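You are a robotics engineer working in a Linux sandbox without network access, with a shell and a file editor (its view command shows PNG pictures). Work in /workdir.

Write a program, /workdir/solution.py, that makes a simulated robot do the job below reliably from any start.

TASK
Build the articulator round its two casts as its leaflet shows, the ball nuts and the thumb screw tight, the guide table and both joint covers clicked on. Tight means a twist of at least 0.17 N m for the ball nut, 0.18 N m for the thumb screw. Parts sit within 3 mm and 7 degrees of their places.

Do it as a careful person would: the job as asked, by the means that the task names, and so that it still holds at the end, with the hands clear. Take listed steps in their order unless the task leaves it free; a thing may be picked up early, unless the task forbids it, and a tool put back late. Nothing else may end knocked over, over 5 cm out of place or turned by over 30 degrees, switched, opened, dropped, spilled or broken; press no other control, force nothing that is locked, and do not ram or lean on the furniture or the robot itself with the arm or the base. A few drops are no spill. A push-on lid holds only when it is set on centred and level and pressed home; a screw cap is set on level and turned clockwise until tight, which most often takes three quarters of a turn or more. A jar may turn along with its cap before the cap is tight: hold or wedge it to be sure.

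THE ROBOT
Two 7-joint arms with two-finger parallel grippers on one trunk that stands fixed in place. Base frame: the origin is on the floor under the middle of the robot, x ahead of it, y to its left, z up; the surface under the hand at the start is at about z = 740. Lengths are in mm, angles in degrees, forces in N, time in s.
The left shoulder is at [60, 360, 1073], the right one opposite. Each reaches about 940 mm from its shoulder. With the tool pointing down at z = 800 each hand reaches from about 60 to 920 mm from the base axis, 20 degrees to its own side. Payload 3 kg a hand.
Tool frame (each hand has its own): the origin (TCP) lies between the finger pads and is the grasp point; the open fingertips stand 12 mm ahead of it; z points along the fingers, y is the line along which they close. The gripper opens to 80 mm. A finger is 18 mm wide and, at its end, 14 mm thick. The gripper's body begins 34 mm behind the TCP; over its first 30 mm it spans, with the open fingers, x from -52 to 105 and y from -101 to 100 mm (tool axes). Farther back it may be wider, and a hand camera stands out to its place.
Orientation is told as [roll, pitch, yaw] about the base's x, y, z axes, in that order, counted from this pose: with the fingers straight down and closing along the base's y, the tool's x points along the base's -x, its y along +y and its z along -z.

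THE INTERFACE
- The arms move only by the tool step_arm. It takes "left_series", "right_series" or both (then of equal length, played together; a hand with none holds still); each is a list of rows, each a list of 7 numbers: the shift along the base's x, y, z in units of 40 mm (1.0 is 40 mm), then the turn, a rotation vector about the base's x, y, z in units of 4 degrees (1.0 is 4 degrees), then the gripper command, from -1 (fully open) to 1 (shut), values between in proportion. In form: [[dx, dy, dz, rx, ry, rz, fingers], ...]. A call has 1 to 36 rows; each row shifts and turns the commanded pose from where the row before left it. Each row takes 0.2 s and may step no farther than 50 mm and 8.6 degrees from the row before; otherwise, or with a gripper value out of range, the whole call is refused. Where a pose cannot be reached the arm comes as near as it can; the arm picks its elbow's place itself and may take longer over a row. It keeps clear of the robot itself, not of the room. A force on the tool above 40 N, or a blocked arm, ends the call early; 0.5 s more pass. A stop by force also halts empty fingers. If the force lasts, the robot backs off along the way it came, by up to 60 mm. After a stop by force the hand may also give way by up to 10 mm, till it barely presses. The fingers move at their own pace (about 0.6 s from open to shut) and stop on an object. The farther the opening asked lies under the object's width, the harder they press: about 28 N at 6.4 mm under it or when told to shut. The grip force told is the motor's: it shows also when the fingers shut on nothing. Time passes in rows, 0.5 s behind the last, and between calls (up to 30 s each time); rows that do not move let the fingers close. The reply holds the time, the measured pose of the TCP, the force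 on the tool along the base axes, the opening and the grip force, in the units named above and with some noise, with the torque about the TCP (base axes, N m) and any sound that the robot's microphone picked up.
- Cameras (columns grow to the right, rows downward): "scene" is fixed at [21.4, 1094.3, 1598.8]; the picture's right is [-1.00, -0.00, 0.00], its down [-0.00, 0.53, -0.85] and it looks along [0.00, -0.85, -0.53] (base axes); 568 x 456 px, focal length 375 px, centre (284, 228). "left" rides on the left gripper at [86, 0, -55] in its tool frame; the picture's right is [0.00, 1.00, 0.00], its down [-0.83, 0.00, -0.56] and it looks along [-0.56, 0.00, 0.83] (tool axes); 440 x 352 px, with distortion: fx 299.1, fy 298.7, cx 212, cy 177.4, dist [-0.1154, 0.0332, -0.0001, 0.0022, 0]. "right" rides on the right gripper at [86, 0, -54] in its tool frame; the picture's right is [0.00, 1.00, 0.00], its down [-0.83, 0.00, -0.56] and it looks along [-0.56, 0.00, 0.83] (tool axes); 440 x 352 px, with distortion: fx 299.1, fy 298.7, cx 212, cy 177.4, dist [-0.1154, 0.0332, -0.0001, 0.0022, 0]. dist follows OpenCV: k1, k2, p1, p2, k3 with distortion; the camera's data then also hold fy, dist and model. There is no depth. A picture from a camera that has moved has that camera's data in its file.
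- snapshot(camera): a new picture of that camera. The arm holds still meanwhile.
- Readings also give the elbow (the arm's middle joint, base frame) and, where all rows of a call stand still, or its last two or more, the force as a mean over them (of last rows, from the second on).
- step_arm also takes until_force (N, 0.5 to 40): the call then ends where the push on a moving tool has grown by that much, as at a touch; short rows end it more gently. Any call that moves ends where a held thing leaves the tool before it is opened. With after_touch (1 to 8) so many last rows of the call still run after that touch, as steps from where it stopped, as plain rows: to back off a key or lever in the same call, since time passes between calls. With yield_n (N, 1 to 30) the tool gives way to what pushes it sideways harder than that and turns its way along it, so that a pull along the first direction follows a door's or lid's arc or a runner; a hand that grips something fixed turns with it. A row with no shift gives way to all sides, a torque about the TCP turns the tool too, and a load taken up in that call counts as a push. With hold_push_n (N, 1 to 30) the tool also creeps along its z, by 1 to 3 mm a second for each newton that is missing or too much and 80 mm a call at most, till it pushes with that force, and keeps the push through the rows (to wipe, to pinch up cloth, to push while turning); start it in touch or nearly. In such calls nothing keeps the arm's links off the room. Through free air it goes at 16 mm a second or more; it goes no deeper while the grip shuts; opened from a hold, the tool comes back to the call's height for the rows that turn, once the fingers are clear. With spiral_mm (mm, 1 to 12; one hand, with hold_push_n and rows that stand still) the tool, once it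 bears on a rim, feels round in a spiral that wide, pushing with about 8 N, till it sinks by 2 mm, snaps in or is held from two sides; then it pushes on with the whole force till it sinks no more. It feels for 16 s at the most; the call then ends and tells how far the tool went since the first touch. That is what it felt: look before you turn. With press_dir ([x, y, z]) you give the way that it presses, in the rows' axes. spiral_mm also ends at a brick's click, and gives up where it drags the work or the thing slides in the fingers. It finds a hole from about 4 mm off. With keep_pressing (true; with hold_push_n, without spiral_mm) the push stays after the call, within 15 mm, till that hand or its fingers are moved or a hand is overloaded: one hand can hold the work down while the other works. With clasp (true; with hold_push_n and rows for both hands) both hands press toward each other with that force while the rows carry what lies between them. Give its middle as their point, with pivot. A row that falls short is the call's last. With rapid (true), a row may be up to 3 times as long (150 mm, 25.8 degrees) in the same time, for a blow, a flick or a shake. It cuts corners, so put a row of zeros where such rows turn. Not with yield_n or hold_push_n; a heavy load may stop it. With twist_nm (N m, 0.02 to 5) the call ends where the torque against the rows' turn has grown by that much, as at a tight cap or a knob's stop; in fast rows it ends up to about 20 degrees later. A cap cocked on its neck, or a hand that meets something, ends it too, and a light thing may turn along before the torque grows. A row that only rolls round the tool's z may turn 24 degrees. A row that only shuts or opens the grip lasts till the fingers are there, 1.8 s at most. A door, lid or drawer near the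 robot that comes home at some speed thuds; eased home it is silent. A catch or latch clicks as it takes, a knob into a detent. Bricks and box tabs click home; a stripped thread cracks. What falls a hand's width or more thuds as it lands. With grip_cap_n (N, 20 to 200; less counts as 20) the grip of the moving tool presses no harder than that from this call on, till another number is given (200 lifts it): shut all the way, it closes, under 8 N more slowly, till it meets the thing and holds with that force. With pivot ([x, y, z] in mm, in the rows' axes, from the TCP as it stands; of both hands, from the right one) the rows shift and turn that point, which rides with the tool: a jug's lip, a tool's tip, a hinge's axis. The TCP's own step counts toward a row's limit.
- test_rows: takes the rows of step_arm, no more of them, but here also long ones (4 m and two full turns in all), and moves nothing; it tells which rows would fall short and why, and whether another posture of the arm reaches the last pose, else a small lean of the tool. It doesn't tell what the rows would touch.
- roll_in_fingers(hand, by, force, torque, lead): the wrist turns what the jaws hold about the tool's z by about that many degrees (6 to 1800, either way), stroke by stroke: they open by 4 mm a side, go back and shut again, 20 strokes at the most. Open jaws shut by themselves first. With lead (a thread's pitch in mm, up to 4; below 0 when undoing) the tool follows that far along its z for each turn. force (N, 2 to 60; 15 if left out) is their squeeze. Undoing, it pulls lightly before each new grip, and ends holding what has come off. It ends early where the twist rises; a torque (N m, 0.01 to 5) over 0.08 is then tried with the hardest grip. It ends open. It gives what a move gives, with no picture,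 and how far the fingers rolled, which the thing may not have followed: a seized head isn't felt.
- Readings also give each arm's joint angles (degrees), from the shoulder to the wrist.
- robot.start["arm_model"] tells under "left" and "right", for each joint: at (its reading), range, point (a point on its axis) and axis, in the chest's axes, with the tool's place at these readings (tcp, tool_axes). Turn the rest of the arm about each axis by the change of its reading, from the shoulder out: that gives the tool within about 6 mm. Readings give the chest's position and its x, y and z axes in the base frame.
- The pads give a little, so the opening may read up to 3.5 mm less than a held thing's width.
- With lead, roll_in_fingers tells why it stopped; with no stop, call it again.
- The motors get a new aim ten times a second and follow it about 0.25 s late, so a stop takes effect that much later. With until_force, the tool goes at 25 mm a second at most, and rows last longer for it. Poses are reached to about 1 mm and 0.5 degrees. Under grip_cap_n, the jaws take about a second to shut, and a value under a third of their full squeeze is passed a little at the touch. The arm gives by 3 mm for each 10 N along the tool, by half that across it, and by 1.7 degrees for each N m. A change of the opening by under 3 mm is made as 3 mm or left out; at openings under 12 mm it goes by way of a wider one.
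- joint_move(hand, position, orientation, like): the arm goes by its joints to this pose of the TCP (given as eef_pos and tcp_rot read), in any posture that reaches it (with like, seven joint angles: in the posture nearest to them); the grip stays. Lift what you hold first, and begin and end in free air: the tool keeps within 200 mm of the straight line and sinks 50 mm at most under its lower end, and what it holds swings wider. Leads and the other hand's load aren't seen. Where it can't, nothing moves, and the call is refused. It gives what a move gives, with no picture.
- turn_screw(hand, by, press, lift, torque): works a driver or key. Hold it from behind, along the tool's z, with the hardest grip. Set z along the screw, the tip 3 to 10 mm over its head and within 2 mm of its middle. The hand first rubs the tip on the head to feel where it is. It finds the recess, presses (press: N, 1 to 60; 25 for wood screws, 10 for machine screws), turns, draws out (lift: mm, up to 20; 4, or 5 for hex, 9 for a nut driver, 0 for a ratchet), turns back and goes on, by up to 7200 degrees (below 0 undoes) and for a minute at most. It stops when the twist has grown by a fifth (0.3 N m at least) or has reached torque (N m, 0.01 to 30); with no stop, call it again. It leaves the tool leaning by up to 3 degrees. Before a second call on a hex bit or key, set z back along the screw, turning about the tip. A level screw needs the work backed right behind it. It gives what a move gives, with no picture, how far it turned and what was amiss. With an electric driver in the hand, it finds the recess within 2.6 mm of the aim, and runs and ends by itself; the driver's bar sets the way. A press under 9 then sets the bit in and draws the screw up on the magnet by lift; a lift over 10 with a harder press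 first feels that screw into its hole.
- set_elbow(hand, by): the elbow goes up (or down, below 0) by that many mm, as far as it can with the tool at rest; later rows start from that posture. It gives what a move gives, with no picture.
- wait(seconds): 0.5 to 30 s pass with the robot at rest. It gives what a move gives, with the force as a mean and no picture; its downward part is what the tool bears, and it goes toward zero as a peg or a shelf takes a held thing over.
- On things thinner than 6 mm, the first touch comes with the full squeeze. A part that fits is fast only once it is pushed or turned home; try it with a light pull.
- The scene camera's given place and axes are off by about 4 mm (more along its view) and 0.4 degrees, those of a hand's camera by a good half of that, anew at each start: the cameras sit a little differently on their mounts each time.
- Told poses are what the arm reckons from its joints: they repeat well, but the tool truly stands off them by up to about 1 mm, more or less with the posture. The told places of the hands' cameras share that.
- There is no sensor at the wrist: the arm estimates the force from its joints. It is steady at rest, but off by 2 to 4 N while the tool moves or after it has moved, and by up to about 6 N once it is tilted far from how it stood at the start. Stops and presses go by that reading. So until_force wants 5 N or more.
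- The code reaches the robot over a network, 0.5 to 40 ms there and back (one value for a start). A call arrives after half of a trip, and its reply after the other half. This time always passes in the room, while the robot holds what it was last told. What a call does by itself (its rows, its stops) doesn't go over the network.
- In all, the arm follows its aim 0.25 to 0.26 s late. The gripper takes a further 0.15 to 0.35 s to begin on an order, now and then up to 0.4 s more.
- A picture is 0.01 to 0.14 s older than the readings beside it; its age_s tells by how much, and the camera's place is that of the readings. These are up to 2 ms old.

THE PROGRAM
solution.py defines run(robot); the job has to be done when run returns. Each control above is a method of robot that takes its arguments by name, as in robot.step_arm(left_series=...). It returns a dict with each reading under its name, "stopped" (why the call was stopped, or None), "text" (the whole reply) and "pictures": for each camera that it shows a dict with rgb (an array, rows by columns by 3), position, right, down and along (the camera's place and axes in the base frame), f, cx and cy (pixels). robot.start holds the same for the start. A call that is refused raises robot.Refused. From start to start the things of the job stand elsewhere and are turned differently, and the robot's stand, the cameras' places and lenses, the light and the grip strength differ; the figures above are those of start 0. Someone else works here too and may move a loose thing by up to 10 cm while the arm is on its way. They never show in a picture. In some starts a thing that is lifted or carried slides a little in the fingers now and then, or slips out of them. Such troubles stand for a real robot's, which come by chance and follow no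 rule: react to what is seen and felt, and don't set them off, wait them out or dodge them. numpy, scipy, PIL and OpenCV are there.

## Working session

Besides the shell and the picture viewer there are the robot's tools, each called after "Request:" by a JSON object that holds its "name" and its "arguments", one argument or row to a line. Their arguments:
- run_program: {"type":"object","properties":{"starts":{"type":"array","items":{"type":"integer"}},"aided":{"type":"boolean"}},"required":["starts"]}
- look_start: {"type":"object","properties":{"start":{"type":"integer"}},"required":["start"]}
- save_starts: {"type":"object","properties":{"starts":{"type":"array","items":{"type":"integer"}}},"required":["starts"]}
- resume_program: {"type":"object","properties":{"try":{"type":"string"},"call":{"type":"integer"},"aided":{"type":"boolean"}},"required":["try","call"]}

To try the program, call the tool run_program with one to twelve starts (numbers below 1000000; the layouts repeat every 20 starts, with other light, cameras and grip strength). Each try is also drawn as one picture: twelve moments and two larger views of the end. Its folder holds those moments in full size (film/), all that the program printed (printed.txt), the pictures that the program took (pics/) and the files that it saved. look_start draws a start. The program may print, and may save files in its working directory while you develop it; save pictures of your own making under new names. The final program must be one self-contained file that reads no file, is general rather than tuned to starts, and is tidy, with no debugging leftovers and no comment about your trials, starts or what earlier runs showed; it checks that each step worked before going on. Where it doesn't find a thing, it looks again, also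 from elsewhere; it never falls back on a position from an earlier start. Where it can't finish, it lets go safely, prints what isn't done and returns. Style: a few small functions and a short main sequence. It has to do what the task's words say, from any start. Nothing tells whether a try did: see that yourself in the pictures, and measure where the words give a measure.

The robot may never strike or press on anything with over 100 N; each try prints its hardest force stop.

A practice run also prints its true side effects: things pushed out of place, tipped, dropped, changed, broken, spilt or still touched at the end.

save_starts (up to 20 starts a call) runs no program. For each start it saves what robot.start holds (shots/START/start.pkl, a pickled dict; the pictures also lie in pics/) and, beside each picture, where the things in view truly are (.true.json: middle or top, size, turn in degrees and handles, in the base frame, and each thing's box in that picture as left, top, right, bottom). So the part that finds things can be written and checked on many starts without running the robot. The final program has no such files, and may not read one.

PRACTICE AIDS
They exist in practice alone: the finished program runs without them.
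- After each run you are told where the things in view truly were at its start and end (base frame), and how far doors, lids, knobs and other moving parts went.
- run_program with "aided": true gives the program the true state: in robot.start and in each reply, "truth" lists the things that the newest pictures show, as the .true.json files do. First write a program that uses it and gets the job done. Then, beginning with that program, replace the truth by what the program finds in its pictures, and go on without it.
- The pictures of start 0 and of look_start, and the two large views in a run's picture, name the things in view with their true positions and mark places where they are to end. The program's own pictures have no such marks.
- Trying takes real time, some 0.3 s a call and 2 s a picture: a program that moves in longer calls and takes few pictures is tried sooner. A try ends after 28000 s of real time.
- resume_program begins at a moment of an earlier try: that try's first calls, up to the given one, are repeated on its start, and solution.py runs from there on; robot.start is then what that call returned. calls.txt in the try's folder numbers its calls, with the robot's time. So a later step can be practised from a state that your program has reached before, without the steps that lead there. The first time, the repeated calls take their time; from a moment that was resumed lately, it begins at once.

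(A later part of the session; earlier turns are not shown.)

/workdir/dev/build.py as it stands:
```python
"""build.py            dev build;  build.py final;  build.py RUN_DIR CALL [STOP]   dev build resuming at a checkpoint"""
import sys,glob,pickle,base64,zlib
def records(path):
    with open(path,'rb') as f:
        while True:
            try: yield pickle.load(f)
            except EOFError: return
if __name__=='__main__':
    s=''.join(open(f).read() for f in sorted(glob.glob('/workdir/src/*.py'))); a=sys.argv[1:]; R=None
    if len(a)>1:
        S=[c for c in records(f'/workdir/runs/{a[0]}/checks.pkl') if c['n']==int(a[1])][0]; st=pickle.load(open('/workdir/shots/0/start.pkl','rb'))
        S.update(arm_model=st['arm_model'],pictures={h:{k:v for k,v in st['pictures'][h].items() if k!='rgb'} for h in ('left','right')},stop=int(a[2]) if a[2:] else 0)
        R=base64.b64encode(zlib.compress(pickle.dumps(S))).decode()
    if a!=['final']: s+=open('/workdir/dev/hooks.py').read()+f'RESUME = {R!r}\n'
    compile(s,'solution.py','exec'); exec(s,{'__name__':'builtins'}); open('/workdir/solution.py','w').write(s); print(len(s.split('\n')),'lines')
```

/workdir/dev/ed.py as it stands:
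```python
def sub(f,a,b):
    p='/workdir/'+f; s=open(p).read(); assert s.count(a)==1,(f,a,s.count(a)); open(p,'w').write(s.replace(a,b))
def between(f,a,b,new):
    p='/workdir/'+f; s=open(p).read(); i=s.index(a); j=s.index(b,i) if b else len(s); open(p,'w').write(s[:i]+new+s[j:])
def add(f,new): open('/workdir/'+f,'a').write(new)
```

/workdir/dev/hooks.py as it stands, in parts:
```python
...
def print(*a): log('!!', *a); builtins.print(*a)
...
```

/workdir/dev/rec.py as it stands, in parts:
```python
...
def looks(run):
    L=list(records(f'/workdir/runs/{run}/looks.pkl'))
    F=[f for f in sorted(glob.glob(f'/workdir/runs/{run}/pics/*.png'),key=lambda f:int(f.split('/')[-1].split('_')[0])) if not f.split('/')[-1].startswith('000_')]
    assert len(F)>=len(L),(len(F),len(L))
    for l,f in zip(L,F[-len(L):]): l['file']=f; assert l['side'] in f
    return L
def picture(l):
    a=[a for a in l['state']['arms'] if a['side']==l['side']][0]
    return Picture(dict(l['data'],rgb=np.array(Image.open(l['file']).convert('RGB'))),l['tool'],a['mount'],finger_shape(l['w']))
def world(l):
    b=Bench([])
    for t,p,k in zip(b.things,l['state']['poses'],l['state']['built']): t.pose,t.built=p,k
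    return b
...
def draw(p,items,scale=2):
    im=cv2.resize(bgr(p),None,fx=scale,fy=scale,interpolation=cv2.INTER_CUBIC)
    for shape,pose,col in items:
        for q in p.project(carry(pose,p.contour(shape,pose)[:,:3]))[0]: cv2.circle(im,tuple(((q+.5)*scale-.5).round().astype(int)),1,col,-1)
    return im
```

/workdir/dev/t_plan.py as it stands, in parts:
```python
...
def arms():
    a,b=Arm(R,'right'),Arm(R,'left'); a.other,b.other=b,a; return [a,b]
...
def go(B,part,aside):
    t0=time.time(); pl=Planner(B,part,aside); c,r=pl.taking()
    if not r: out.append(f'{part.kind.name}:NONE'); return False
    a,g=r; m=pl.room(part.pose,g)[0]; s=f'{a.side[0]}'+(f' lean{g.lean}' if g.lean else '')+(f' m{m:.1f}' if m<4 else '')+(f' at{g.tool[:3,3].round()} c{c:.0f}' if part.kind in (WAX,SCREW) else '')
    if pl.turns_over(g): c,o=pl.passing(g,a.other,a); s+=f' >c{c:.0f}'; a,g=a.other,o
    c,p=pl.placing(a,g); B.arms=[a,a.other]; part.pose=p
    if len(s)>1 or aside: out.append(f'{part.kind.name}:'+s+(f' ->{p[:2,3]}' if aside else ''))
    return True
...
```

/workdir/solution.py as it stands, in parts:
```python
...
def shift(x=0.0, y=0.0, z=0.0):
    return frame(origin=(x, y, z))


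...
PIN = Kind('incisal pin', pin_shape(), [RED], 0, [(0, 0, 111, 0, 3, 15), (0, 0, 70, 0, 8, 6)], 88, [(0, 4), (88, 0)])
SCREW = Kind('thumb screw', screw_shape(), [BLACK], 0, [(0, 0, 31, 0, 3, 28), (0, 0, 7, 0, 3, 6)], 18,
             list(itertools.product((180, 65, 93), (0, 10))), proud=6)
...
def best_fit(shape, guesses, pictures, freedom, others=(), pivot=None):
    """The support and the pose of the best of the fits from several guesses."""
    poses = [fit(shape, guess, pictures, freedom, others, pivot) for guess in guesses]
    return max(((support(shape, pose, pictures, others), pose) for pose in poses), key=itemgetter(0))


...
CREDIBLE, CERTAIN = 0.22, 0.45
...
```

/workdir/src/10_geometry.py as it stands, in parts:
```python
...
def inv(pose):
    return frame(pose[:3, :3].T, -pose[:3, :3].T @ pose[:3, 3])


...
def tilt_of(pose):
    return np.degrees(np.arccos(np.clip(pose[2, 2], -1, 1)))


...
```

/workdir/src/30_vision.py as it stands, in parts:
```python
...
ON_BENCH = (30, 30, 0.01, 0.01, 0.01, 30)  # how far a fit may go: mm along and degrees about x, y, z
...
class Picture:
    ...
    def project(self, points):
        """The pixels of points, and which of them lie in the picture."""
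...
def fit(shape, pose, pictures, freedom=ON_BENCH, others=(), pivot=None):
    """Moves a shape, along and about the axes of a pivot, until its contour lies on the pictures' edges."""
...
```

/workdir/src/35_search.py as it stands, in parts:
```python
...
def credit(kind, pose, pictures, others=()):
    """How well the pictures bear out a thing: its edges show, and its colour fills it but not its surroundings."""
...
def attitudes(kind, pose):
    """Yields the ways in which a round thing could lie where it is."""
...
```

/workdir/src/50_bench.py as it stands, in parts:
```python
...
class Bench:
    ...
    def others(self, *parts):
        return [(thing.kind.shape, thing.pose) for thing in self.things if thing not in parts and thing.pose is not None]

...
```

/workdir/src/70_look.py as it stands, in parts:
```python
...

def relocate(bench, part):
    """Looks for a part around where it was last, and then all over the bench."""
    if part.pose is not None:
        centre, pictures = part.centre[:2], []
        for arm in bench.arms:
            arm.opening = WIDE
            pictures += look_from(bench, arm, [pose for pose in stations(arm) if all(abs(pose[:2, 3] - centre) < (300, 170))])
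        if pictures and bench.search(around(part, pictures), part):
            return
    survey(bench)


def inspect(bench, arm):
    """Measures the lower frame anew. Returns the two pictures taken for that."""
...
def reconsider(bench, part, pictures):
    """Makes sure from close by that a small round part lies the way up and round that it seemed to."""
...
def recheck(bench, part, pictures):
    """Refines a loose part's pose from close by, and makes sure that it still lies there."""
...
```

```bash
cd /workdir; export OMP_NUM_THREADS=1; cat > /tmp/t.py <<'E'
exec(open('/workdir/dev/rec.py').read())
L=looks('035_start134'); ims=[]
for i in (311,326,358,369):
    l=L[i]; b=world(l); part=b.things[l['part']]; k=part.kind; P=[picture(l)]; o=b.others(part); recheck(b,part,P)
    try: reconsider(b,part,P)
    except Replan: pass
    R=[fit(k.shape,g,P,ON_BENCH,o) for g in attitudes(k,part.pose)]
    R=sorted([(round(credit(k,p,P,o),2),round(tilt_of(inv(p)@part.pose)),round(tilt_of(p))) for p in R],reverse=True)
    print(i,round(credit(k,part.pose,P,o),2),[tuple(map(float,r)) for r in R[:7]])
    for p in (P[0],picture(L[i+1])):
        q=(p.project(part.centre)[0]*2).astype(int); im=np.pad(draw(p,[(k.shape,part.pose,(0,255,0))],2),((150,150),(150,150),(0,0))); ims.append(im[q[1]:q[1]+300,q[0]:q[0]+300])
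cv2.imwrite('v/a.png',np.vstack([np.hstack(ims[::2]),np.hstack(ims[1::2])]))
E
python3 /tmp/t.py
```

```text
311 0.47 [(0.47, 1.0, 90.0), (0.45, 1.0, 90.0), (0.23, 174.0, 90.0), (0.22, 172.0, 90.0), (0.21, 89.0, 127.0), (0.21, 44.0, 127.0), (0.2, 122.0, 127.0)]
326 0.49 [(0.5, 9.0, 127.0), (0.5, 8.0, 127.0), (0.49, 1.0, 127.0), (0.34, 42.0, 127.0), (0.31, 39.0, 90.0), (0.3, 135.0, 90.0), (0.3, 52.0, 127.0)]
358 0.41 [(0.41, 38.0, 127.0), (0.41, 1.0, 90.0), (0.4, 38.0, 127.0), (0.33, 180.0, 90.0), (0.33, 7.0, 90.0), (0.31, 40.0, 127.0), (0.3, 48.0, 127.0)]
369 0.47 [(0.49, 37.0, 127.0), (0.48, 37.0, 127.0), (0.47, 1.0, 90.0), (0.45, 2.0, 90.0), (0.38, 176.0, 90.0), (0.37, 175.0, 90.0), (0.36, 64.0, 127.0)]
```

View /workdir/v/a.png

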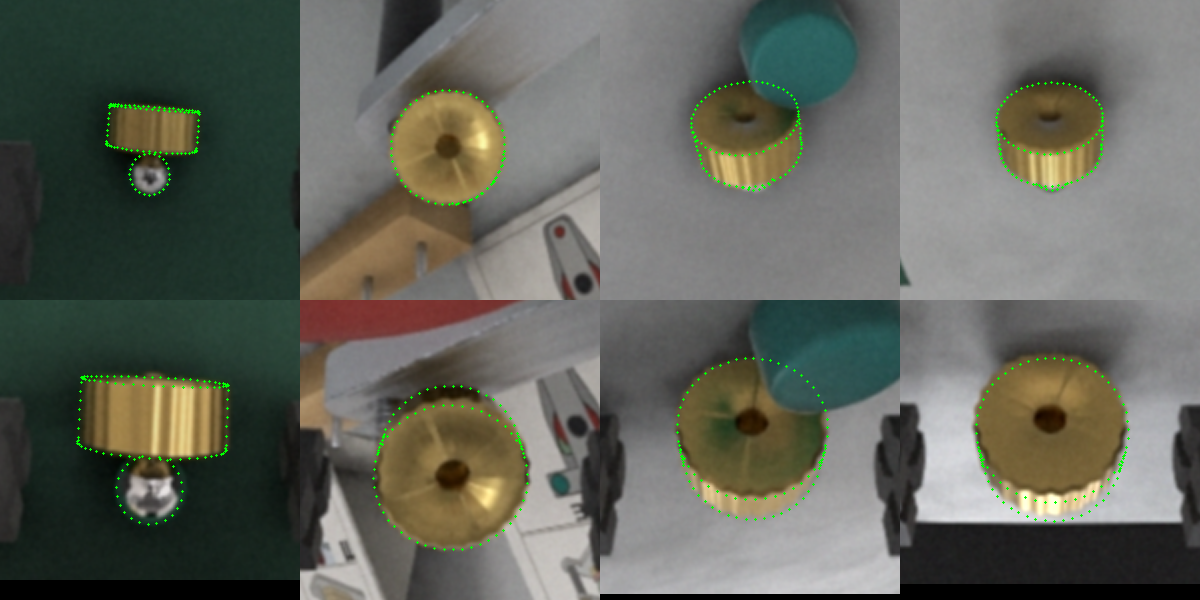

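```bash
cd /workdir; export OMP_NUM_THREADS=1; python3 - <<'E'
exec(open('/workdir/dev/ed.py').read())
sub('src/70_look.py','''def relocate(bench, part):
    """Looks for a part around where it was last, and then all over the bench."""
''','''def on_thread(bench, part):
    """Looks for a nut or screw along its thread. Returns whether it shows there."""
    pictures, others = inspect(bench, bench.arms[0]), bench.others(part)
    guesses = [bench.base.pose @ part.seat @ shift(z=z) for z in (0, 3, 6)]
    part.pose = best_fit(part.kind.shape, guesses, pictures, (1, 1, 3, 0.01, 0.01, 0.01), others)[1]
    return credit(part.kind, part.pose, pictures, others) > CREDIBLE


def relocate(bench, part):
    """Looks for a part around where it was last, and then all over the bench."""
    if part.attached and on_thread(bench, part):
        return
''')
E
sed -i "s/+(f' at{g.tool\[:3,3\].round()} c{c:.0f}' if part.kind in (WAX,SCREW) else '')//" dev/t_plan.py
cd dev;  (python3 t_plan.py 40 41 2 43 44 45 6 47 8 9 > /tmp/p1a.txt &  python3 t_plan.py 50 11 52 53 54 15 16 17 58 59 > /tmp/p1b.txt; wait); cat /tmp/p1a.txt /tmp/p1b.txt | sed 's/thumb screw/ts/g; s/| ts:. lean180 >c[01]//' | cut -c1-250; cd ..; python3 dev/build.py; python3 -m pyflakes solution.py | head
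```

```text
40 18s crossbar:r m3.4 | ts:NONE | ts:l lean65 >c1 ->[575.   0.] 
41 26s ts:r lean-135 >c0
2 19s BOXED | joint cover:r ->[500. 210.] | WAY | upper frame:r ->[ 395. -240.] 
43 46s BOXED | joint cover:r ->[440.   0.] | guide table:r m2.5 | wax bite:r m2.9 
44 17s ts:l lean180 >c0
45 11s guide table:r lean-10 | crossbar:l lean-10 
6 29s wax bite:r m2.8 
47 41s wax bite:r lean5 | WAY | ts:r lean180 ->[380. 195.] 
8 15s ts:r lean180 >c0 | joint cover:l lean-10
9 24s BOXED | ts:r lean180 ->[380. 165.] | blue plate:l lean-5 
50 21s WAY | ts:l lean90 >c1 ->[425.   0.] 
11 31s WAY | ts:r lean180 ->[ 530. -210.] | wax bite:r lean5 
52 36s wax bite:r m2.7 
53 23s wax bite:r lean20 m3.8 | pillar:r lean-5 
54 15s BOXED | ball nut:r lean-5 ->[425. -75.] | pillar:r lean-5 | ball nut:l lean-5 | WAY | ts:l lean90 >c1 ->[560.  75.]  | joint cover:l lean-10
15 13s crossbar:l lean-5 
16 14s ts:r lean180 >c1
17 16s BOXED | joint cover:r ->[545. 165.] 
58 18s lower cast:r lean5 | ball nut:r m3.3 | ball nut:l lean-5  | joint cover:l lean-10
59 21s crossbar:l lean-20 | ball nut:NONE | ball nut:l lean-10 ->[575. 150.] | ts:NONE | ts:r lean-155 ->[575.   0.] 
1882 lines
python3.13: No module named pyflakes
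```

Request:
{"name": "run_program", "arguments": {
  "starts": [129,131,134,137,139,141,146,148,150,152,155,156],
  "aided": true
}}

```text
start 129: the program ran to its end; ended at 1132 s after 692 calls; force stops 0; side effects: none; picture: runs/036_start129/film.png
truly, at the start (base frame, mm): lower articulator frame middle [577.0, -204.0, 791.0], turned -82.0 degrees; articulator pillar middle [725.0, -386.0, 799.0], turned -89.0 degrees; articulator pillar middle [726.0, -436.0, 799.0], turned -89.0 degrees; articulator crossbar middle [672.0, 4.0, 745.0], turned -92.0 degrees; lower mounting plate middle [315.0, -389.0, 747.0], turned 170.0 degrees; mounted lower cast middle [614.0, -334.0, 757.0], turned -9.0 degrees; wax bite record middle [419.0, -256.0, 744.0], turned 133.0 degrees; mounted upper cast middle [623.0, -453.0, 759.0], turned -54.0 degrees; upper mounting plate middle [517.0, -385.0, 745.0], turned 1.0 degrees; upper articulator frame middle [489.0, 99.0, 745.0], turned 162.0 degrees; incisal pin middle [727.0, -485.0, 804.0], turned -89.0 degrees; ball nut middle [441.0, -108.0, 752.0], turned 7.0 degrees; ball nut middle [371.0, -140.0, 752.0], turned -165.0 degrees; incisal guide table middle [555.0, -57.0, 749.0], turned 145.0 degrees; thumb screw middle [610.0, -119.0, 758.0], turned -87.0 degrees; joint cover middle [722.0, 86.0, 747.0], turned 97.0 degrees
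truly, at the end (base frame, mm): lower articulator frame middle [577.0, -201.0, 791.0], turned -84.0 degrees; articulator pillar middle [638.0, -139.0, 790.0], turned -68.0 degrees; articulator pillar middle [650.0, -249.0, 790.0], turned -144.0 degrees; articulator crossbar middle [644.0, -194.0, 828.0], turned -84.0 degrees; lower mounting plate middle [584.0, -200.0, 764.0], turned -85.0 degrees; mounted lower cast middle [584.0, -201.0, 783.0], turned -83.0 degrees; wax bite record middle [583.0, -201.0, 801.0], turned -84.0 degrees; mounted upper cast middle [583.0, -201.0, 821.0], turned -85.0 degrees; upper mounting plate middle [584.0, -200.0, 840.0], turned 94.0 degrees; upper articulator frame middle [578.0, -200.0, 849.0], turned -84.0 degrees; incisal pin middle [513.0, -207.0, 827.0], turned -63.0 degrees; ball nut middle [650.0, -248.0, 845.0], turned -27.0 degrees; ball nut middle [638.0, -139.0, 845.0], turned -162.0 degrees; incisal guide table middle [513.0, -208.0, 758.0], turned 64.0 degrees; thumb screw middle [584.0, -200.0, 854.0], turned 175.0 degrees; joint cover middle [638.0, -138.0, 862.0], turned 37.0 degrees
Crossbar: stopped in row 4 (right hand): the held thing left the tool; the commanded pose is now the measured one.
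The articulator is built.

start 131: the program ran to its end; ended at 1054 s after 633 calls; force stops 0; side effects: none; picture: runs/036_start131/film.png
truly, at the start (base frame, mm): lower articulator frame middle [576.0, -93.0, 791.0], turned -83.0 degrees; articulator pillar middle [731.0, -269.0, 799.0], turned -99.0 degrees; articulator pillar middle [723.0, -319.0, 799.0], turned -99.0 degrees; articulator crossbar middle [674.0, 104.0, 745.0], turned -90.0 degrees; lower mounting plate middle [589.0, -235.0, 747.0], turned -68.0 degrees; mounted lower cast middle [364.0, -79.0, 757.0], turned -88.0 degrees; wax bite record middle [729.0, -182.0, 744.0], turned -89.0 degrees; mounted upper cast middle [556.0, -340.0, 759.0], turned 81.0 degrees; upper mounting plate middle [440.0, -277.0, 745.0], turned -144.0 degrees; upper articulator frame middle [555.0, 105.0, 745.0], turned -86.0 degrees; incisal pin middle [715.0, -367.0, 804.0], turned -99.0 degrees; ball nut middle [425.0, 27.0, 752.0], turned 88.0 degrees; ball nut middle [392.0, 112.0, 752.0], turned 154.0 degrees; incisal guide table middle [535.0, 143.0, 749.0], turned 99.0 degrees; thumb screw middle [732.0, -137.0, 758.0], turned -71.0 degrees; joint cover middle [747.0, 179.0, 747.0], turned 146.0 degrees
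truly, at the end (base frame, mm): lower articulator frame middle [589.0, -78.0, 791.0], turned -96.0 degrees; articulator pillar middle [662.0, -31.0, 790.0], turned -76.0 degrees; articulator pillar middle [650.0, -140.0, 790.0], turned -42.0 degrees; articulator crossbar middle [656.0, -85.0, 828.0], turned -96.0 degrees; lower mounting plate middle [597.0, -79.0, 764.0], turned -97.0 degrees; mounted lower cast middle [596.0, -79.0, 783.0], turned -97.0 degrees; wax bite record middle [596.0, -79.0, 801.0], turned -96.0 degrees; mounted upper cast middle [597.0, -79.0, 821.0], turned -96.0 degrees; upper mounting plate middle [597.0, -79.0, 840.0], turned -96.0 degrees; upper articulator frame middle [590.0, -78.0, 849.0], turned -96.0 degrees; incisal pin middle [525.0, -71.0, 827.0], turned -65.0 degrees; ball nut middle [650.0, -140.0, 845.0], turned 69.0 degrees; ball nut middle [662.0, -31.0, 845.0], turned 141.0 degrees; incisal guide table middle [525.0, -71.0, 758.0], turned 46.0 degrees; thumb screw middle [597.0, -79.0, 854.0], turned -173.0 degrees; joint cover middle [650.0, -140.0, 862.0], turned 63.0 degrees
The articulator is built.

start 134: the program ran to its end; ended at 1397 s after 812 calls; force stops 0; side effects: none; picture: runs/036_start134/film.png
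truly, at the start (base frame, mm): lower articulator frame middle [668.0, -34.0, 791.0], turned -90.0 degrees; articulator pillar middle [837.0, -212.0, 799.0], turned -89.0 degrees; articulator pillar middle [837.0, -262.0, 799.0], turned -89.0 degrees; articulator crossbar middle [770.0, 145.0, 745.0], turned -90.0 degrees; lower mounting plate middle [517.0, -153.0, 747.0], turned 1.0 degrees; mounted lower cast middle [537.0, 51.0, 757.0], turned 96.0 degrees; wax bite record middle [657.0, -187.0, 744.0], turned -136.0 degrees; mounted upper cast middle [730.0, -292.0, 759.0], turned -78.0 degrees; upper mounting plate middle [489.0, -251.0, 745.0], turned 92.0 degrees; upper articulator frame middle [647.0, 185.0, 745.0], turned -92.0 degrees; incisal pin middle [838.0, -311.0, 804.0], turned -90.0 degrees; ball nut middle [844.0, 202.0, 752.0], turned -32.0 degrees; ball nut middle [809.0, -70.0, 752.0], turned 55.0 degrees; incisal guide table middle [744.0, 109.0, 749.0], turned -44.0 degrees; thumb screw middle [720.0, 226.0, 764.0], turned 133.0 degrees; joint cover middle [811.0, 147.0, 747.0], turned 3.0 degrees
truly, at the end (base frame, mm): lower articulator frame middle [684.0, -15.0, 791.0], turned -107.0 degrees; articulator pillar middle [732.0, -88.0, 790.0], turned -43.0 degrees; articulator pillar middle [765.0, 18.0, 790.0], turned -90.0 degrees; articulator crossbar middle [748.0, -35.0, 828.0], turned -107.0 degrees; lower mounting plate middle [692.0, -17.0, 764.0], turned 72.0 degrees; mounted lower cast middle [692.0, -17.0, 783.0], turned -107.0 degrees; wax bite record middle [691.0, -17.0, 801.0], turned -108.0 degrees; mounted upper cast middle [691.0, -17.0, 821.0], turned -108.0 degrees; upper mounting plate middle [691.0, -18.0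, 840.0], turned 72.0 degrees; upper articulator frame middle [686.0, -15.0, 849.0], turned -108.0 degrees; incisal pin middle [623.0, 5.0, 827.0], turned -64.0 degrees; ball nut middle [732.0, -88.0, 845.0], turned -166.0 degrees; ball nut middle [765.0, 17.0, 845.0], turned 68.0 degrees; incisal guide table middle [623.0, 4.0, 758.0], turned -51.0 degrees; thumb screw middle [691.0, -18.0, 854.0], turned -124.0 degrees; joint cover middle [766.0, 17.0, 862.0], turned -37.0 degrees
Lower cast: it does not come to rest in its place.
Wax bite: the wax bite is not where it lay.
The articulator is built.

start 137: the program ran to its end; ended at 1281 s after 760 calls; force stops 0; side effects: none; picture: runs/036_start137/film.png
truly, at the start (base frame, mm): lower articulator frame middle [628.0, -142.0, 791.0], turned -72.0 degrees; articulator pillar middle [764.0, -323.0, 799.0], turned -84.0 degrees; articulator pillar middle [769.0, -373.0, 799.0], turned -84.0 degrees; articulator crossbar middle [720.0, 45.0, 745.0], turned -90.0 degrees; lower mounting plate middle [656.0, -315.0, 747.0], turned 139.0 degrees; mounted lower cast middle [470.0, -170.0, 757.0], turned 94.0 degrees; wax bite record middle [777.0, -230.0, 744.0], turned -89.0 degrees; mounted upper cast middle [353.0, -275.0, 759.0], turned -161.0 degrees; upper mounting plate middle [518.0, -311.0, 745.0], turned -71.0 degrees; upper articulator frame middle [594.0, 69.0, 745.0], turned -79.0 degrees; incisal pin middle [774.0, -421.0, 804.0], turned -84.0 degrees; ball nut middle [344.0, -28.0, 752.0], turned 64.0 degrees; ball nut middle [497.0, -79.0, 752.0], turned -11.0 degrees; incisal guide table middle [773.0, 93.0, 749.0], turned 155.0 degrees; thumb screw middle [458.0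, -67.0, 758.0], turned -93.0 degrees; joint cover middle [775.0, -138.0, 747.0], turned -72.0 degrees
truly, at the end (base frame, mm): lower articulator frame middle [629.0, -140.0, 791.0], turned -72.0 degrees; articulator pillar middle [677.0, -67.0, 790.0], turned -73.0 degrees; articulator crossbar middle [694.0, -119.0, 828.0], turned -73.0 degrees; lower mounting plate middle [637.0, -137.0, 764.0], turned 107.0 degrees; mounted lower cast middle [637.0, -138.0, 783.0], turned -73.0 degrees; mounted upper cast middle [637.0, -138.0, 821.0], turned -74.0 degrees; upper mounting plate middle [637.0, -137.0, 840.0], turned -75.0 degrees; upper articulator frame middle [630.0, -139.0, 849.0], turned -73.0 degrees; incisal pin middle [567.0, -158.0, 827.0], turned -59.0 degrees; ball nut middle [677.0, -67.0, 845.0], turned 70.0 degrees; ball nut middle [710.0, -172.0, 845.0], turned -83.0 degrees; incisal guide table middle [568.0, -159.0, 758.0], turned 55.0 degrees; thumb screw middle [637.0, -137.0, 854.0], turned -3.0 degrees; joint cover middle [677.0, -67.0, 862.0], turned -52.0 degrees; lower flask half middle [545.0, -603.0, 755.0], turned -90.0 degrees; bridge mould middle [545.0, -500.0, 753.0], turned -90.0 degrees
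Upper cast: the hand met something on its way.
Thumb screw: stopped in row 9 (right hand): the held thing left the tool; the commanded pose is now the measured one.
The articulator is built.

start 139: the program ran to its end; ended at 1068 s after 666 calls; force stops 0; side effects: none; picture: runs/036_start139/film.png
truly, at the start (base frame, mm): lower articulator frame middle [677.0, -121.0, 791.0], turned -88.0 degrees; articulator pillar middle [840.0, -344.0, 799.0], turned -88.0 degrees; articulator pillar middle [841.0, -394.0, 799.0], turned -88.0 degrees; articulator crossbar middle [773.0, 39.0, 745.0], turned -86.0 degrees; lower mounting plate middle [675.0, -265.0, 747.0], turned -11.0 degrees; mounted lower cast middle [516.0, -114.0, 757.0], turned -87.0 degrees; wax bite record middle [820.0, -248.0, 744.0], turned 168.0 degrees; mounted upper cast middle [641.0, -408.0, 759.0], turned 108.0 degrees; upper mounting plate middle [746.0, -377.0, 745.0], turned -37.0 degrees; upper articulator frame middle [648.0, 40.0, 745.0], turned -90.0 degrees; incisal pin middle [842.0, -443.0, 804.0], turned -88.0 degrees; ball nut middle [832.0, 110.0, 752.0], turned 77.0 degrees; ball nut middle [570.0, -237.0, 752.0], turned -99.0 degrees; incisal guide table middle [648.0, 50.0, 760.0], turned -27.0 degrees; thumb screw middle [870.0, -159.0, 758.0], turned -7.0 degrees; joint cover middle [571.0, -303.0, 747.0], turned -62.0 degrees
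truly, at the end (base frame, mm): lower articulator frame middle [679.0, -124.0, 791.0], turned -89.0 degrees; articulator pillar middle [747.0, -178.0, 790.0], turned -45.0 degrees; articulator crossbar middle [747.0, -123.0, 828.0], turned -89.0 degrees; wax bite record middle [687.0, -124.0, 801.0], turned -90.0 degrees; mounted upper cast middle [688.0, -124.0, 821.0], turned -91.0 degrees; upper mounting plate middle [688.0, -125.0, 840.0], turned 89.0 degrees; upper articulator frame middle [681.0, -124.0, 849.0], turned -89.0 degrees; incisal pin middle [615.0, -125.0, 827.0], turned -50.0 degrees; ball nut middle [746.0, -68.0, 845.0], turned 1.0 degrees; ball nut middle [748.0, -178.0, 845.0], turned -122.0 degrees; incisal guide table middle [615.0, -125.0, 758.0], turned -66.0 degrees; thumb screw middle [688.0, -125.0, 854.0], turned -73.0 degrees; joint cover middle [748.0, -178.0, 862.0], turned -144.0 degrees; joint cover middle [746.0, -68.0, 862.0], turned -45.0 degrees; lower flask half middle [595.0, -603.0, 755.0], turned -90.0 degrees; bridge mould middle [595.0, -500.0, 753.0], turned -90.0 degrees
The articulator is built.

start 141: the program ran to its end; ended at 1029 s after 633 calls; force stops 0; side effects: none; picture: runs/036_start141/film.png
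truly, at the start (base frame, mm): lower articulator frame middle [574.0, 21.0, 791.0], turned 88.0 degrees; articulator pillar middle [671.0, -160.0, 799.0], turned -91.0 degrees; articulator pillar middle [671.0, -210.0, 799.0], turned -91.0 degrees; articulator crossbar middle [681.0, 195.0, 745.0], turned -87.0 degrees; mounted lower cast middle [521.0, -115.0, 757.0], turned 27.0 degrees; wax bite record middle [727.0, -78.0, 744.0], turned -77.0 degrees; mounted upper cast middle [503.0, -255.0, 759.0], turned 42.0 degrees; upper articulator frame middle [556.0, 197.0, 745.0], turned -92.0 degrees; incisal pin middle [670.0, -259.0, 804.0], turned -91.0 degrees; ball nut middle [743.0, 10.0, 752.0], turned 173.0 degrees; incisal guide table middle [672.0, -93.0, 749.0], turned -89.0 degrees; thumb screw middle [830.0, -253.0, 758.0], turned 0.0 degrees; joint cover middle [627.0, 306.0, 747.0], turned -119.0 degrees; joint cover middle [432.0, 94.0, 747.0], turned 67.0 degrees; pillar rack middle [671.0, -210.0, 763.0], turned -91.0 degrees; bridge mould middle [582.0, -350.0, 753.0], turned -90.0 degrees
truly, at the end (base frame, mm): lower articulator frame middle [574.0, 19.0, 791.0], turned 90.0 degrees; articulator crossbar middle [507.0, 18.0, 828.0], turned -90.0 degrees; mounted lower cast middle [567.0, 18.0, 783.0], turned 90.0 degrees; wax bite record middle [568.0, 18.0, 801.0], turned 90.0 degrees; mounted upper cast middle [567.0, 19.0, 821.0], turned 90.0 degrees; upper mounting plate middle [566.0, 19.0, 840.0], turned -90.0 degrees; upper articulator frame middle [572.0, 19.0, 849.0], turned 90.0 degrees; incisal pin middle [638.0, 19.0, 827.0], turned -72.0 degrees; incisal guide table middle [638.0, 19.0, 758.0], turned -96.0 degrees; thumb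 screw middle [566.0, 19.0, 854.0], turned -108.0 degrees; joint cover middle [506.0, -37.0, 862.0], turned -153.0 degrees; joint cover middle [505.0, 73.0, 862.0], turned 43.0 degrees; flask clamp base middle [550.0, -605.0, 771.0], turned -90.0 degrees; lower flask half middle [495.0, -453.0, 755.0], turned -90.0 degrees; lower flask half middle [582.0, -453.0, 755.0], turned -90.0 degrees; pressure plate middle [642.0, -605.0, 750.0], turned -90.0 degrees
The articulator is built.

start 146: the program ran to its end; ended at 996 s after 626 calls; force stops 0; side effects: none; picture: runs/036_start146/film.png
truly, at the start (base frame, mm): lower articulator frame middle [573.0, -103.0, 791.0], turned -92.0 degrees; articulator pillar middle [721.0, -284.0, 799.0], turned -80.0 degrees; articulator pillar middle [730.0, -334.0, 799.0], turned -80.0 degrees; articulator crossbar middle [659.0, 149.0, 745.0], turned -93.0 degrees; lower mounting plate middle [446.0, -314.0, 747.0], turned 145.0 degrees; mounted lower cast middle [634.0, -233.0, 757.0], turned -93.0 degrees; wax bite record middle [724.0, -184.0, 744.0], turned -80.0 degrees; mounted upper cast middle [584.0, -327.0, 759.0], turned -78.0 degrees; upper mounting plate middle [373.0, -162.0, 745.0], turned -83.0 degrees; upper articulator frame middle [537.0, 80.0, 745.0], turned 86.0 degrees; incisal pin middle [738.0, -381.0, 804.0], turned -80.0 degrees; ball nut middle [408.0, -29.0, 752.0], turned -48.0 degrees; ball nut middle [366.0, -83.0, 752.0], turned -142.0 degrees; incisal guide table middle [645.0, 22.0, 749.0], turned -105.0 degrees; thumb screw middle [722.0, -116.0, 758.0], turned -81.0 degrees; joint cover middle [724.0, 152.0, 747.0], turned -159.0 degrees
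truly, at the end (base frame, mm): lower articulator frame middle [573.0, -103.0, 791.0], turned -93.0 degrees; articulator pillar middle [643.0, -52.0, 790.0], turned -68.0 degrees; articulator pillar middle [637.0, -161.0, 790.0], turned -43.0 degrees; articulator crossbar middle [640.0, -107.0, 828.0], turned -93.0 degrees; lower mounting plate middle [581.0, -103.0, 764.0], turned 86.0 degrees; mounted lower cast middle [581.0, -104.0, 783.0], turned -94.0 degrees; wax bite record middle [580.0, -104.0, 801.0], turned -96.0 degrees; mounted upper cast middle [580.0, -104.0, 821.0], turned -97.0 degrees; upper mounting plate middle [581.0, -104.0, 840.0], turned -98.0 degrees; upper articulator frame middle [574.0, -103.0, 849.0], turned -93.0 degrees; incisal pin middle [509.0, -99.0, 827.0], turned -60.0 degrees; ball nut middle [637.0, -162.0, 845.0], turned -70.0 degrees; ball nut middle [643.0, -52.0, 845.0], turned -173.0 degrees; incisal guide table middle [509.0, -99.0, 758.0], turned -130.0 degrees; thumb screw middle [581.0, -104.0, 854.0], turned -145.0 degrees; joint cover middle [638.0, -161.0, 862.0], turned 139.0 degrees
The articulator is built.

start 148: the program ran to its end; ended at 1196 s after 702 calls; force stops 0; side effects: none; picture: runs/036_start148/film.png
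truly, at the start (base frame, mm): lower articulator frame middle [578.0, 10.0, 791.0], turned -90.0 degrees; articulator pillar middle [725.0, -170.0, 799.0], turned -90.0 degrees; articulator pillar middle [725.0, -220.0, 799.0], turned -90.0 degrees; articulator crossbar middle [672.0, 225.0, 745.0], turned -91.0 degrees; lower mounting plate middle [393.0, -47.0, 747.0], turned -34.0 degrees; mounted lower cast middle [558.0, -120.0, 757.0], turned 99.0 degrees; wax bite record middle [714.0, -23.0, 744.0], turned -119.0 degrees; mounted upper cast middle [567.0, -260.0, 759.0], turned 17.0 degrees; upper mounting plate middle [447.0, -231.0, 745.0], turned -49.0 degrees; upper articulator frame middle [540.0, 238.0, 745.0], turned -76.0 degrees; incisal pin middle [725.0, -269.0, 804.0], turned -90.0 degrees; ball nut middle [338.0, 93.0, 752.0], turned 16.0 degrees; ball nut middle [703.0, -108.0, 752.0], turned -79.0 degrees; incisal guide table middle [631.0, 270.0, 749.0], turned -120.0 degrees; thumb screw middle [475.0, 281.0, 758.0], turned -10.0 degrees; joint cover middle [603.0, 115.0, 747.0], turned 109.0 degrees
truly, at the end (base frame, mm): lower articulator frame middle [581.0, 12.0, 791.0], turned -92.0 degrees; articulator pillar middle [650.0, 65.0, 790.0], turned -64.0 degrees; articulator pillar middle [646.0, -46.0, 790.0], turned -48.0 degrees; articulator crossbar middle [648.0, 9.0, 828.0], turned 88.0 degrees; lower mounting plate middle [588.0, 12.0, 764.0], turned -93.0 degrees; mounted lower cast middle [588.0, 12.0, 783.0], turned -93.0 degrees; wax bite record middle [587.0, 12.0, 801.0], turned -93.0 degrees; mounted upper cast middle [588.0, 12.0, 821.0], turned -93.0 degrees; upper mounting plate middle [588.0, 12.0, 840.0],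 turned -93.0 degrees; upper articulator frame middle [582.0, 13.0, 849.0], turned -92.0 degrees; incisal pin middle [516.0, 15.0, 827.0], turned -73.0 degrees; ball nut middle [646.0, -46.0, 845.0], turned -36.0 degrees; ball nut middle [650.0, 64.0, 845.0], turned -152.0 degrees; incisal guide table middle [516.0, 15.0, 758.0], turned -150.0 degrees; thumb screw middle [588.0, 12.0, 854.0], turned 95.0 degrees; joint cover middle [646.0, -45.0, 862.0], turned 122.0 degrees
Crossbar: it does not come to rest in its place.
Upper frame: the upper frame is not where it lay.
The articulator is built.

start 150: the program ran to its end; ended at 1110 s after 679 calls; force stops 0; side effects: none; picture: runs/036_start150/film.png
truly, at the start (base frame, mm): lower articulator frame middle [601.0, -70.0, 791.0], turned -87.0 degrees; articulator pillar middle [714.0, -250.0, 799.0], turned -88.0 degrees; articulator pillar middle [716.0, -300.0, 799.0], turned -88.0 degrees; articulator crossbar middle [667.0, 96.0, 745.0], turned -85.0 degrees; lower mounting plate middle [397.0, -222.0, 747.0], turned -28.0 degrees; mounted lower cast middle [638.0, -260.0, 757.0], turned -77.0 degrees; wax bite record middle [463.0, -79.0, 744.0], turned -2.0 degrees; mounted upper cast middle [525.0, -363.0, 759.0], turned -32.0 degrees; upper mounting plate middle [386.0, -323.0, 745.0], turned 108.0 degrees; upper articulator frame middle [548.0, 97.0, 745.0], turned -91.0 degrees; incisal pin middle [717.0, -349.0, 804.0], turned -88.0 degrees; ball nut middle [371.0, 64.0, 752.0], turned 138.0 degrees; ball nut middle [429.0, 4.0, 752.0], turned 87.0 degrees; incisal guide table middle [452.0, -138.0, 749.0], turned 111.0 degrees; thumb screw middle [542.0, 69.0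, 764.0], turned 0.0 degrees; joint cover middle [756.0, 111.0, 747.0], turned 19.0 degrees
truly, at the end (base frame, mm): lower articulator frame middle [608.0, -62.0, 791.0], turned -97.0 degrees; articulator pillar middle [682.0, -16.0, 790.0], turned -69.0 degrees; articulator pillar middle [668.0, -126.0, 790.0], turned -59.0 degrees; articulator crossbar middle [675.0, -71.0, 828.0], turned -98.0 degrees; lower mounting plate middle [616.0, -63.0, 764.0], turned -98.0 degrees; mounted lower cast middle [615.0, -64.0, 783.0], turned -99.0 degrees; wax bite record middle [615.0, -64.0, 801.0], turned -99.0 degrees; mounted upper cast middle [615.0, -64.0, 821.0], turned -100.0 degrees; upper mounting plate middle [616.0, -64.0, 840.0], turned 78.0 degrees; upper articulator frame middle [609.0, -63.0, 849.0], turned -98.0 degrees; incisal pin middle [544.0, -54.0, 827.0], turned -51.0 degrees; ball nut middle [682.0, -16.0, 845.0], turned 136.0 degrees; ball nut middle [668.0, -126.0, 845.0], turned 69.0 degrees; incisal guide table middle [544.0, -54.0, 758.0], turned 71.0 degrees; thumb screw middle [616.0, -64.0, 854.0], turned -110.0 degrees; joint cover middle [682.0, -17.0, 862.0], turned 27.0 degrees
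The articulator is built.

start 152: the program ran to its end; ended at 1102 s after 701 calls; force stops 0; side effects: none; picture: runs/036_start152/film.png
truly, at the start (base frame, mm): lower articulator frame middle [572.0, -176.0, 791.0], turned -94.0 degrees; articulator pillar middle [701.0, -383.0, 799.0], turned -91.0 degrees; articulator pillar middle [700.0, -433.0, 799.0], turned -91.0 degrees; articulator crossbar middle [676.0, -11.0, 745.0], turned -87.0 degrees; lower mounting plate middle [498.0, -323.0, 747.0], turned -57.0 degrees; mounted lower cast middle [599.0, -313.0, 757.0], turned 91.0 degrees; wax bite record middle [727.0, -208.0, 744.0], turned -155.0 degrees; mounted upper cast middle [532.0, -459.0, 759.0], turned -10.0 degrees; upper mounting plate middle [358.0, -314.0, 745.0], turned -143.0 degrees; upper articulator frame middle [547.0, -10.0, 745.0], turned -90.0 degrees; incisal pin middle [699.0, -481.0, 804.0], turned -91.0 degrees; ball nut middle [406.0, 84.0, 752.0], turned 10.0 degrees; ball nut middle [689.0, -310.0, 752.0], turned 71.0 degrees; incisal guide table middle [690.0, 70.0, 749.0], turned 75.0 degrees; thumb screw middle [553.0, 143.0, 758.0], turned -175.0 degrees; joint cover middle [371.0, 10.0, 747.0], turned -132.0 degrees
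truly, at the end (base frame, mm): lower articulator frame middle [563.0, -159.0, 791.0], turned -108.0 degrees; articulator pillar middle [644.0, -128.0, 790.0], turned -76.0 degrees; articulator pillar middle [610.0, -232.0, 790.0], turned -61.0 degrees; articulator crossbar middle [627.0, -180.0, 828.0], turned -108.0 degrees; lower mounting plate middle [570.0, -161.0, 764.0], turned -109.0 degrees; mounted lower cast middle [570.0, -162.0, 783.0], turned -108.0 degrees; wax bite record middle [569.0, -161.0, 801.0], turned -110.0 degrees; mounted upper cast middle [570.0, -162.0, 821.0], turned -111.0 degrees; upper mounting plate middle [570.0, -162.0, 840.0], turned -113.0 degrees; upper articulator frame middle [563.0, -159.0, 849.0], turned -108.0 degrees; incisal pin middle [501.0, -139.0, 827.0], turned -52.0 degrees; ball nut middle [610.0, -232.0, 845.0], turned -48.0 degrees; ball nut middle [644.0, -127.0, 845.0], turned 31.0 degrees; incisal guide table middle [501.0, -139.0, 758.0], turned 18.0 degrees; thumb screw middle [570.0, -162.0, 854.0], turned -116.0 degrees; lower flask half middle [495.0, -653.0, 755.0], turned -90.0 degrees
Lower cast: the lower cast is not where it lay.
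The articulator is built.

start 155: the program ran to its end; ended at 1306 s after 745 calls; force stops 0; side effects: none; picture: runs/036_start155/film.png
truly, at the start (base frame, mm): lower articulator frame middle [643.0, -119.0, 791.0], turned -89.0 degrees; articulator pillar middle [759.0, -327.0, 799.0], turned -83.0 degrees; articulator pillar middle [765.0, -377.0, 799.0], turned -83.0 degrees; articulator crossbar middle [719.0, 68.0, 745.0], turned -92.0 degrees; lower mounting plate middle [372.0, -199.0, 747.0], turned -47.0 degrees; mounted lower cast middle [669.0, -249.0, 757.0], turned 112.0 degrees; wax bite record middle [775.0, -227.0, 744.0], turned -83.0 degrees; mounted upper cast middle [643.0, -374.0, 759.0], turned 173.0 degrees; upper mounting plate middle [555.0, -354.0, 745.0], turned 90.0 degrees; upper articulator frame middle [603.0, 57.0, 745.0], turned -87.0 degrees; incisal pin middle [771.0, -425.0, 804.0], turned -83.0 degrees; ball nut middle [474.0, 110.0, 752.0], turned -162.0 degrees; ball nut middle [516.0, -63.0, 752.0], turned 3.0 degrees; incisal guide table middle [759.0, -139.0, 749.0], turned 177.0 degrees; thumb screw middle [469.0, -192.0, 758.0], turned -147.0 degrees; joint cover middle [485.0, -1.0, 747.0], turned 101.0 degrees
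truly, at the end (base frame, mm): lower articulator frame middle [645.0, -119.0, 791.0], turned -92.0 degrees; articulator pillar middle [711.0, -176.0, 790.0], turned -29.0 degrees; articulator pillar middle [714.0, -66.0, 790.0], turned -85.0 degrees; articulator crossbar middle [713.0, -121.0, 828.0], turned -92.0 degrees; mounted lower cast middle [652.0, -120.0, 783.0], turned -90.0 degrees; wax bite record middle [651.0, -120.0, 801.0], turned -90.0 degrees; mounted upper cast middle [651.0, -120.0, 821.0], turned -90.0 degrees; upper mounting plate middle [652.0, -120.0, 840.0], turned 91.0 degrees; upper articulator frame middle [646.0, -120.0, 849.0], turned -92.0 degrees; incisal pin middle [581.0, -119.0, 827.0], turned -43.0 degrees; ball nut middle [714.0, -66.0, 845.0], turned 177.0 degrees; ball nut middle [711.0, -176.0, 845.0], turned -18.0 degrees; incisal guide table middle [581.0, -118.0, 758.0], turned -146.0 degrees; thumb screw middle [652.0, -120.0, 854.0], turned -171.0 degrees; joint cover middle [714.0, -67.0, 862.0], turned 98.0 degrees; joint cover middle [711.0, -177.0, 862.0], turned 57.0 degrees
Crossbar: it does not come to rest in its place.
Joint cover: it has not clicked.
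Joint cover: the lower frame is not where it stood.
The articulator is built.

start 156: the program ran to its end; ended at 1447 s after 831 calls; force stops 0; side effects: none; picture: runs/036_start156/film.png
truly, at the start (base frame, mm): lower articulator frame middle [608.0, -165.0, 791.0], turned -89.0 degrees; articulator pillar middle [718.0, -387.0, 799.0], turned -91.0 degrees; articulator pillar middle [717.0, -437.0, 799.0], turned -91.0 degrees; articulator crossbar middle [670.0, -5.0, 745.0], turned -90.0 degrees; lower mounting plate middle [372.0, -296.0, 747.0], turned 125.0 degrees; mounted lower cast middle [562.0, -331.0, 757.0], turned -91.0 degrees; wax bite record middle [731.0, -311.0, 744.0], turned -89.0 degrees; mounted upper cast middle [393.0, -191.0, 759.0], turned 149.0 degrees; upper mounting plate middle [483.0, -447.0, 745.0], turned -23.0 degrees; upper articulator frame middle [548.0, -10.0, 745.0], turned -90.0 degrees; incisal pin middle [715.0, -486.0, 804.0], turned -91.0 degrees; ball nut middle [722.0, 45.0, 752.0], turned 15.0 degrees; ball nut middle [470.0, -226.0, 752.0], turned -99.0 degrees; incisal guide table middle [658.0, -333.0, 749.0], turned 133.0 degrees; thumb screw middle [631.0, -450.0, 758.0], turned -51.0 degrees; joint cover middle [384.0, 8.0, 747.0], turned 138.0 degrees
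truly, at the end (base frame, mm): lower articulator frame middle [608.0, -164.0, 791.0], turned -91.0 degrees; articulator pillar middle [677.0, -110.0, 790.0], turned -81.0 degrees; articulator pillar middle [674.0, -220.0, 790.0], turned -38.0 degrees; articulator crossbar middle [675.0, -165.0, 828.0], turned 89.0 degrees; lower mounting plate middle [616.0, -164.0, 764.0], turned 88.0 degrees; mounted lower cast middle [616.0, -164.0, 783.0], turned -92.0 degrees; wax bite record middle [614.0, -165.0, 801.0], turned -92.0 degrees; mounted upper cast middle [615.0, -165.0, 821.0], turned -93.0 degrees; upper mounting plate middle [616.0, -165.0, 840.0], turned 85.0 degrees; upper articulator frame middle [609.0, -164.0, 849.0], turned -91.0 degrees; incisal pin middle [543.0, -163.0, 827.0], turned -63.0 degrees; ball nut middle [674.0, -220.0, 845.0], turned 23.0 degrees; ball nut middle [677.0, -110.0, 845.0], turned -105.0 degrees; incisal guide table middle [543.0, -162.0, 758.0], turned 91.0 degrees; thumb screw middle [616.0, -165.0, 854.0], turned 114.0 degrees; joint cover middle [676.0, -110.0, 862.0], turned -139.0 degrees
Blue plate: the blue plate is not where it lay.
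Upper cast: stopped in row 4 (right hand): the held thing left the tool; the commanded pose is now the measured one.
Thumb screw: stopped in row 22 (right hand): the held thing left the tool; the commanded pose is now the measured one.
Thumb screw: the thumb screw is not where it lay.
Thumb screw: the thumb screw is not where it lay.
The articulator is built.
```

```bash
cd /workdir; export OMP_NUM_THREADS=1; cp -r src old/src_v7; python3 dev/t_tw.py $(ls runs | grep "^036") 2>/dev/null | sed 's/long.*fine//' | cut -c1-170; for r in runs/036*; do echo -n "$(grep -c snap $r/log.txt) "; done; grep -h "crack\|leant\|hardest" runs/036*/log.txt | head
```

```text
129 11  0.07±0.07 | 46:19 53:19 64:34 69:47
129 12  -0.07±0.10 | 55:-11 66:33 71:34
129 15  0.16±0.06 | 46:13 58:19 70:35 77:34 84:31 90:33 97:37 103:45 108:61
131 11  -0.08±0.03 | 54:8 65:33 71:43
131 12  -0.06±0.09 | 54:3 63:17 63:-13 66:26 71:34 72:21w6 74:1w5
131 15  -0.15±0.06 | 50:-1 62:-3 73:7 80:14 87:23
134 11  -0.04±0.07 | 47:8 58:-5 66:8 70:23 76:24 82:31
134 12  0.11±0.10 | 66:21 76:37 76:14w6 76:20w7 77:21 77:-2 77:33s 79:77
134 15  -0.06±0.07 | 48:1 59:14 67:17 73:25 80:30
137 11  0.10±0.07 | 62:33 69:44 71:31 71:28 71:18 71:4 71:10s 70:44s 70:38
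137 12  -0.10±0.08 | 31:2 42:-7 54:-6 65:14 70:34 70:21s
137 15  -0.10±0.09 | 47:-17 58:1 69:11 76:15 82:30 87:22
139 11  -0.03±0.03 | 57:5 64:12 64:11 65:16 65:-12 67:35 72:26
139 12  -0.02±0.09 | 54:3 66:8 77:22 83:34
139 15  0.01±0.03 | 50:10 62:4 74:26 81:28 87:36 93:43
141 11  -0.21±0.08 | 45:-11 57:-8 67:14 71:19
141 12  -0.23±0.11 | 67:3 72:8 72:-7s 72:-10s 73:21s
141 15  -0.27±0.05 | 50:-19 62:-3 69:-3 75:-7 82:-8 94:12 100:25
146 11  0.13±0.04 | 65:27 69:43 70:40
146 12  0.07±0.08 | 52:14 55:14s 55:5s 51:6s
146 15  0.09±0.07 | 45:9 56:14 68:22 80:33 87:38 91:33 93:45
148 11  0.08±0.06 | 43:-8 55:19 66:36 72:53
148 12  0.06±0.05 | 71:40 75:57w2
148 15  -0.06±0.08 | 46:-11 58:1 70:7 81:20 88:34
150 11  -0.07±0.05 | 33:-7 45:2 56:9 67:32 71:36
150 12  -0.05±0.08 | 58:5 65:10 65:-1s 65:1 65:10s 67:32w5 71:30
150 15  -0.09±0.08 | 49:-14 61:-9 71:11 78:18 85:24 92:27
152 11  -0.05±0.11 | 63:-8 75:13 81:13 81:-14s 83:8w6 83:11w7 83:-21s 85:20s
152 12  -0.08±0.10 | 71:23 72:23 72:14 72:4s 72:22s 72:24s
152 15  0.16±0.05 | 46:12 58:25 69:24 81:26 93:27 104:57 104:46
155 11  -0.15±0.09 | 54:7 64:24 70:34
155 12  -0.16±0.07 | 56:4 66:26 70:30
155 15  0.05±0.05 | 58:21 65:19 72:25 78:34 85:34
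156 11  -0.06±0.07 | 55:1 65:18 67:39w2 68:31
156 12  -0.01±0.03 | 52:6 63:18 72:39 72:23s 72:27s 72:-2s
156 15  -0.08±0.06 | 48:-5 60:17 65:17 72:17 79:16 86:33 92:23
3 3 3 3 3 3 3 3 3 3 3 3 
```

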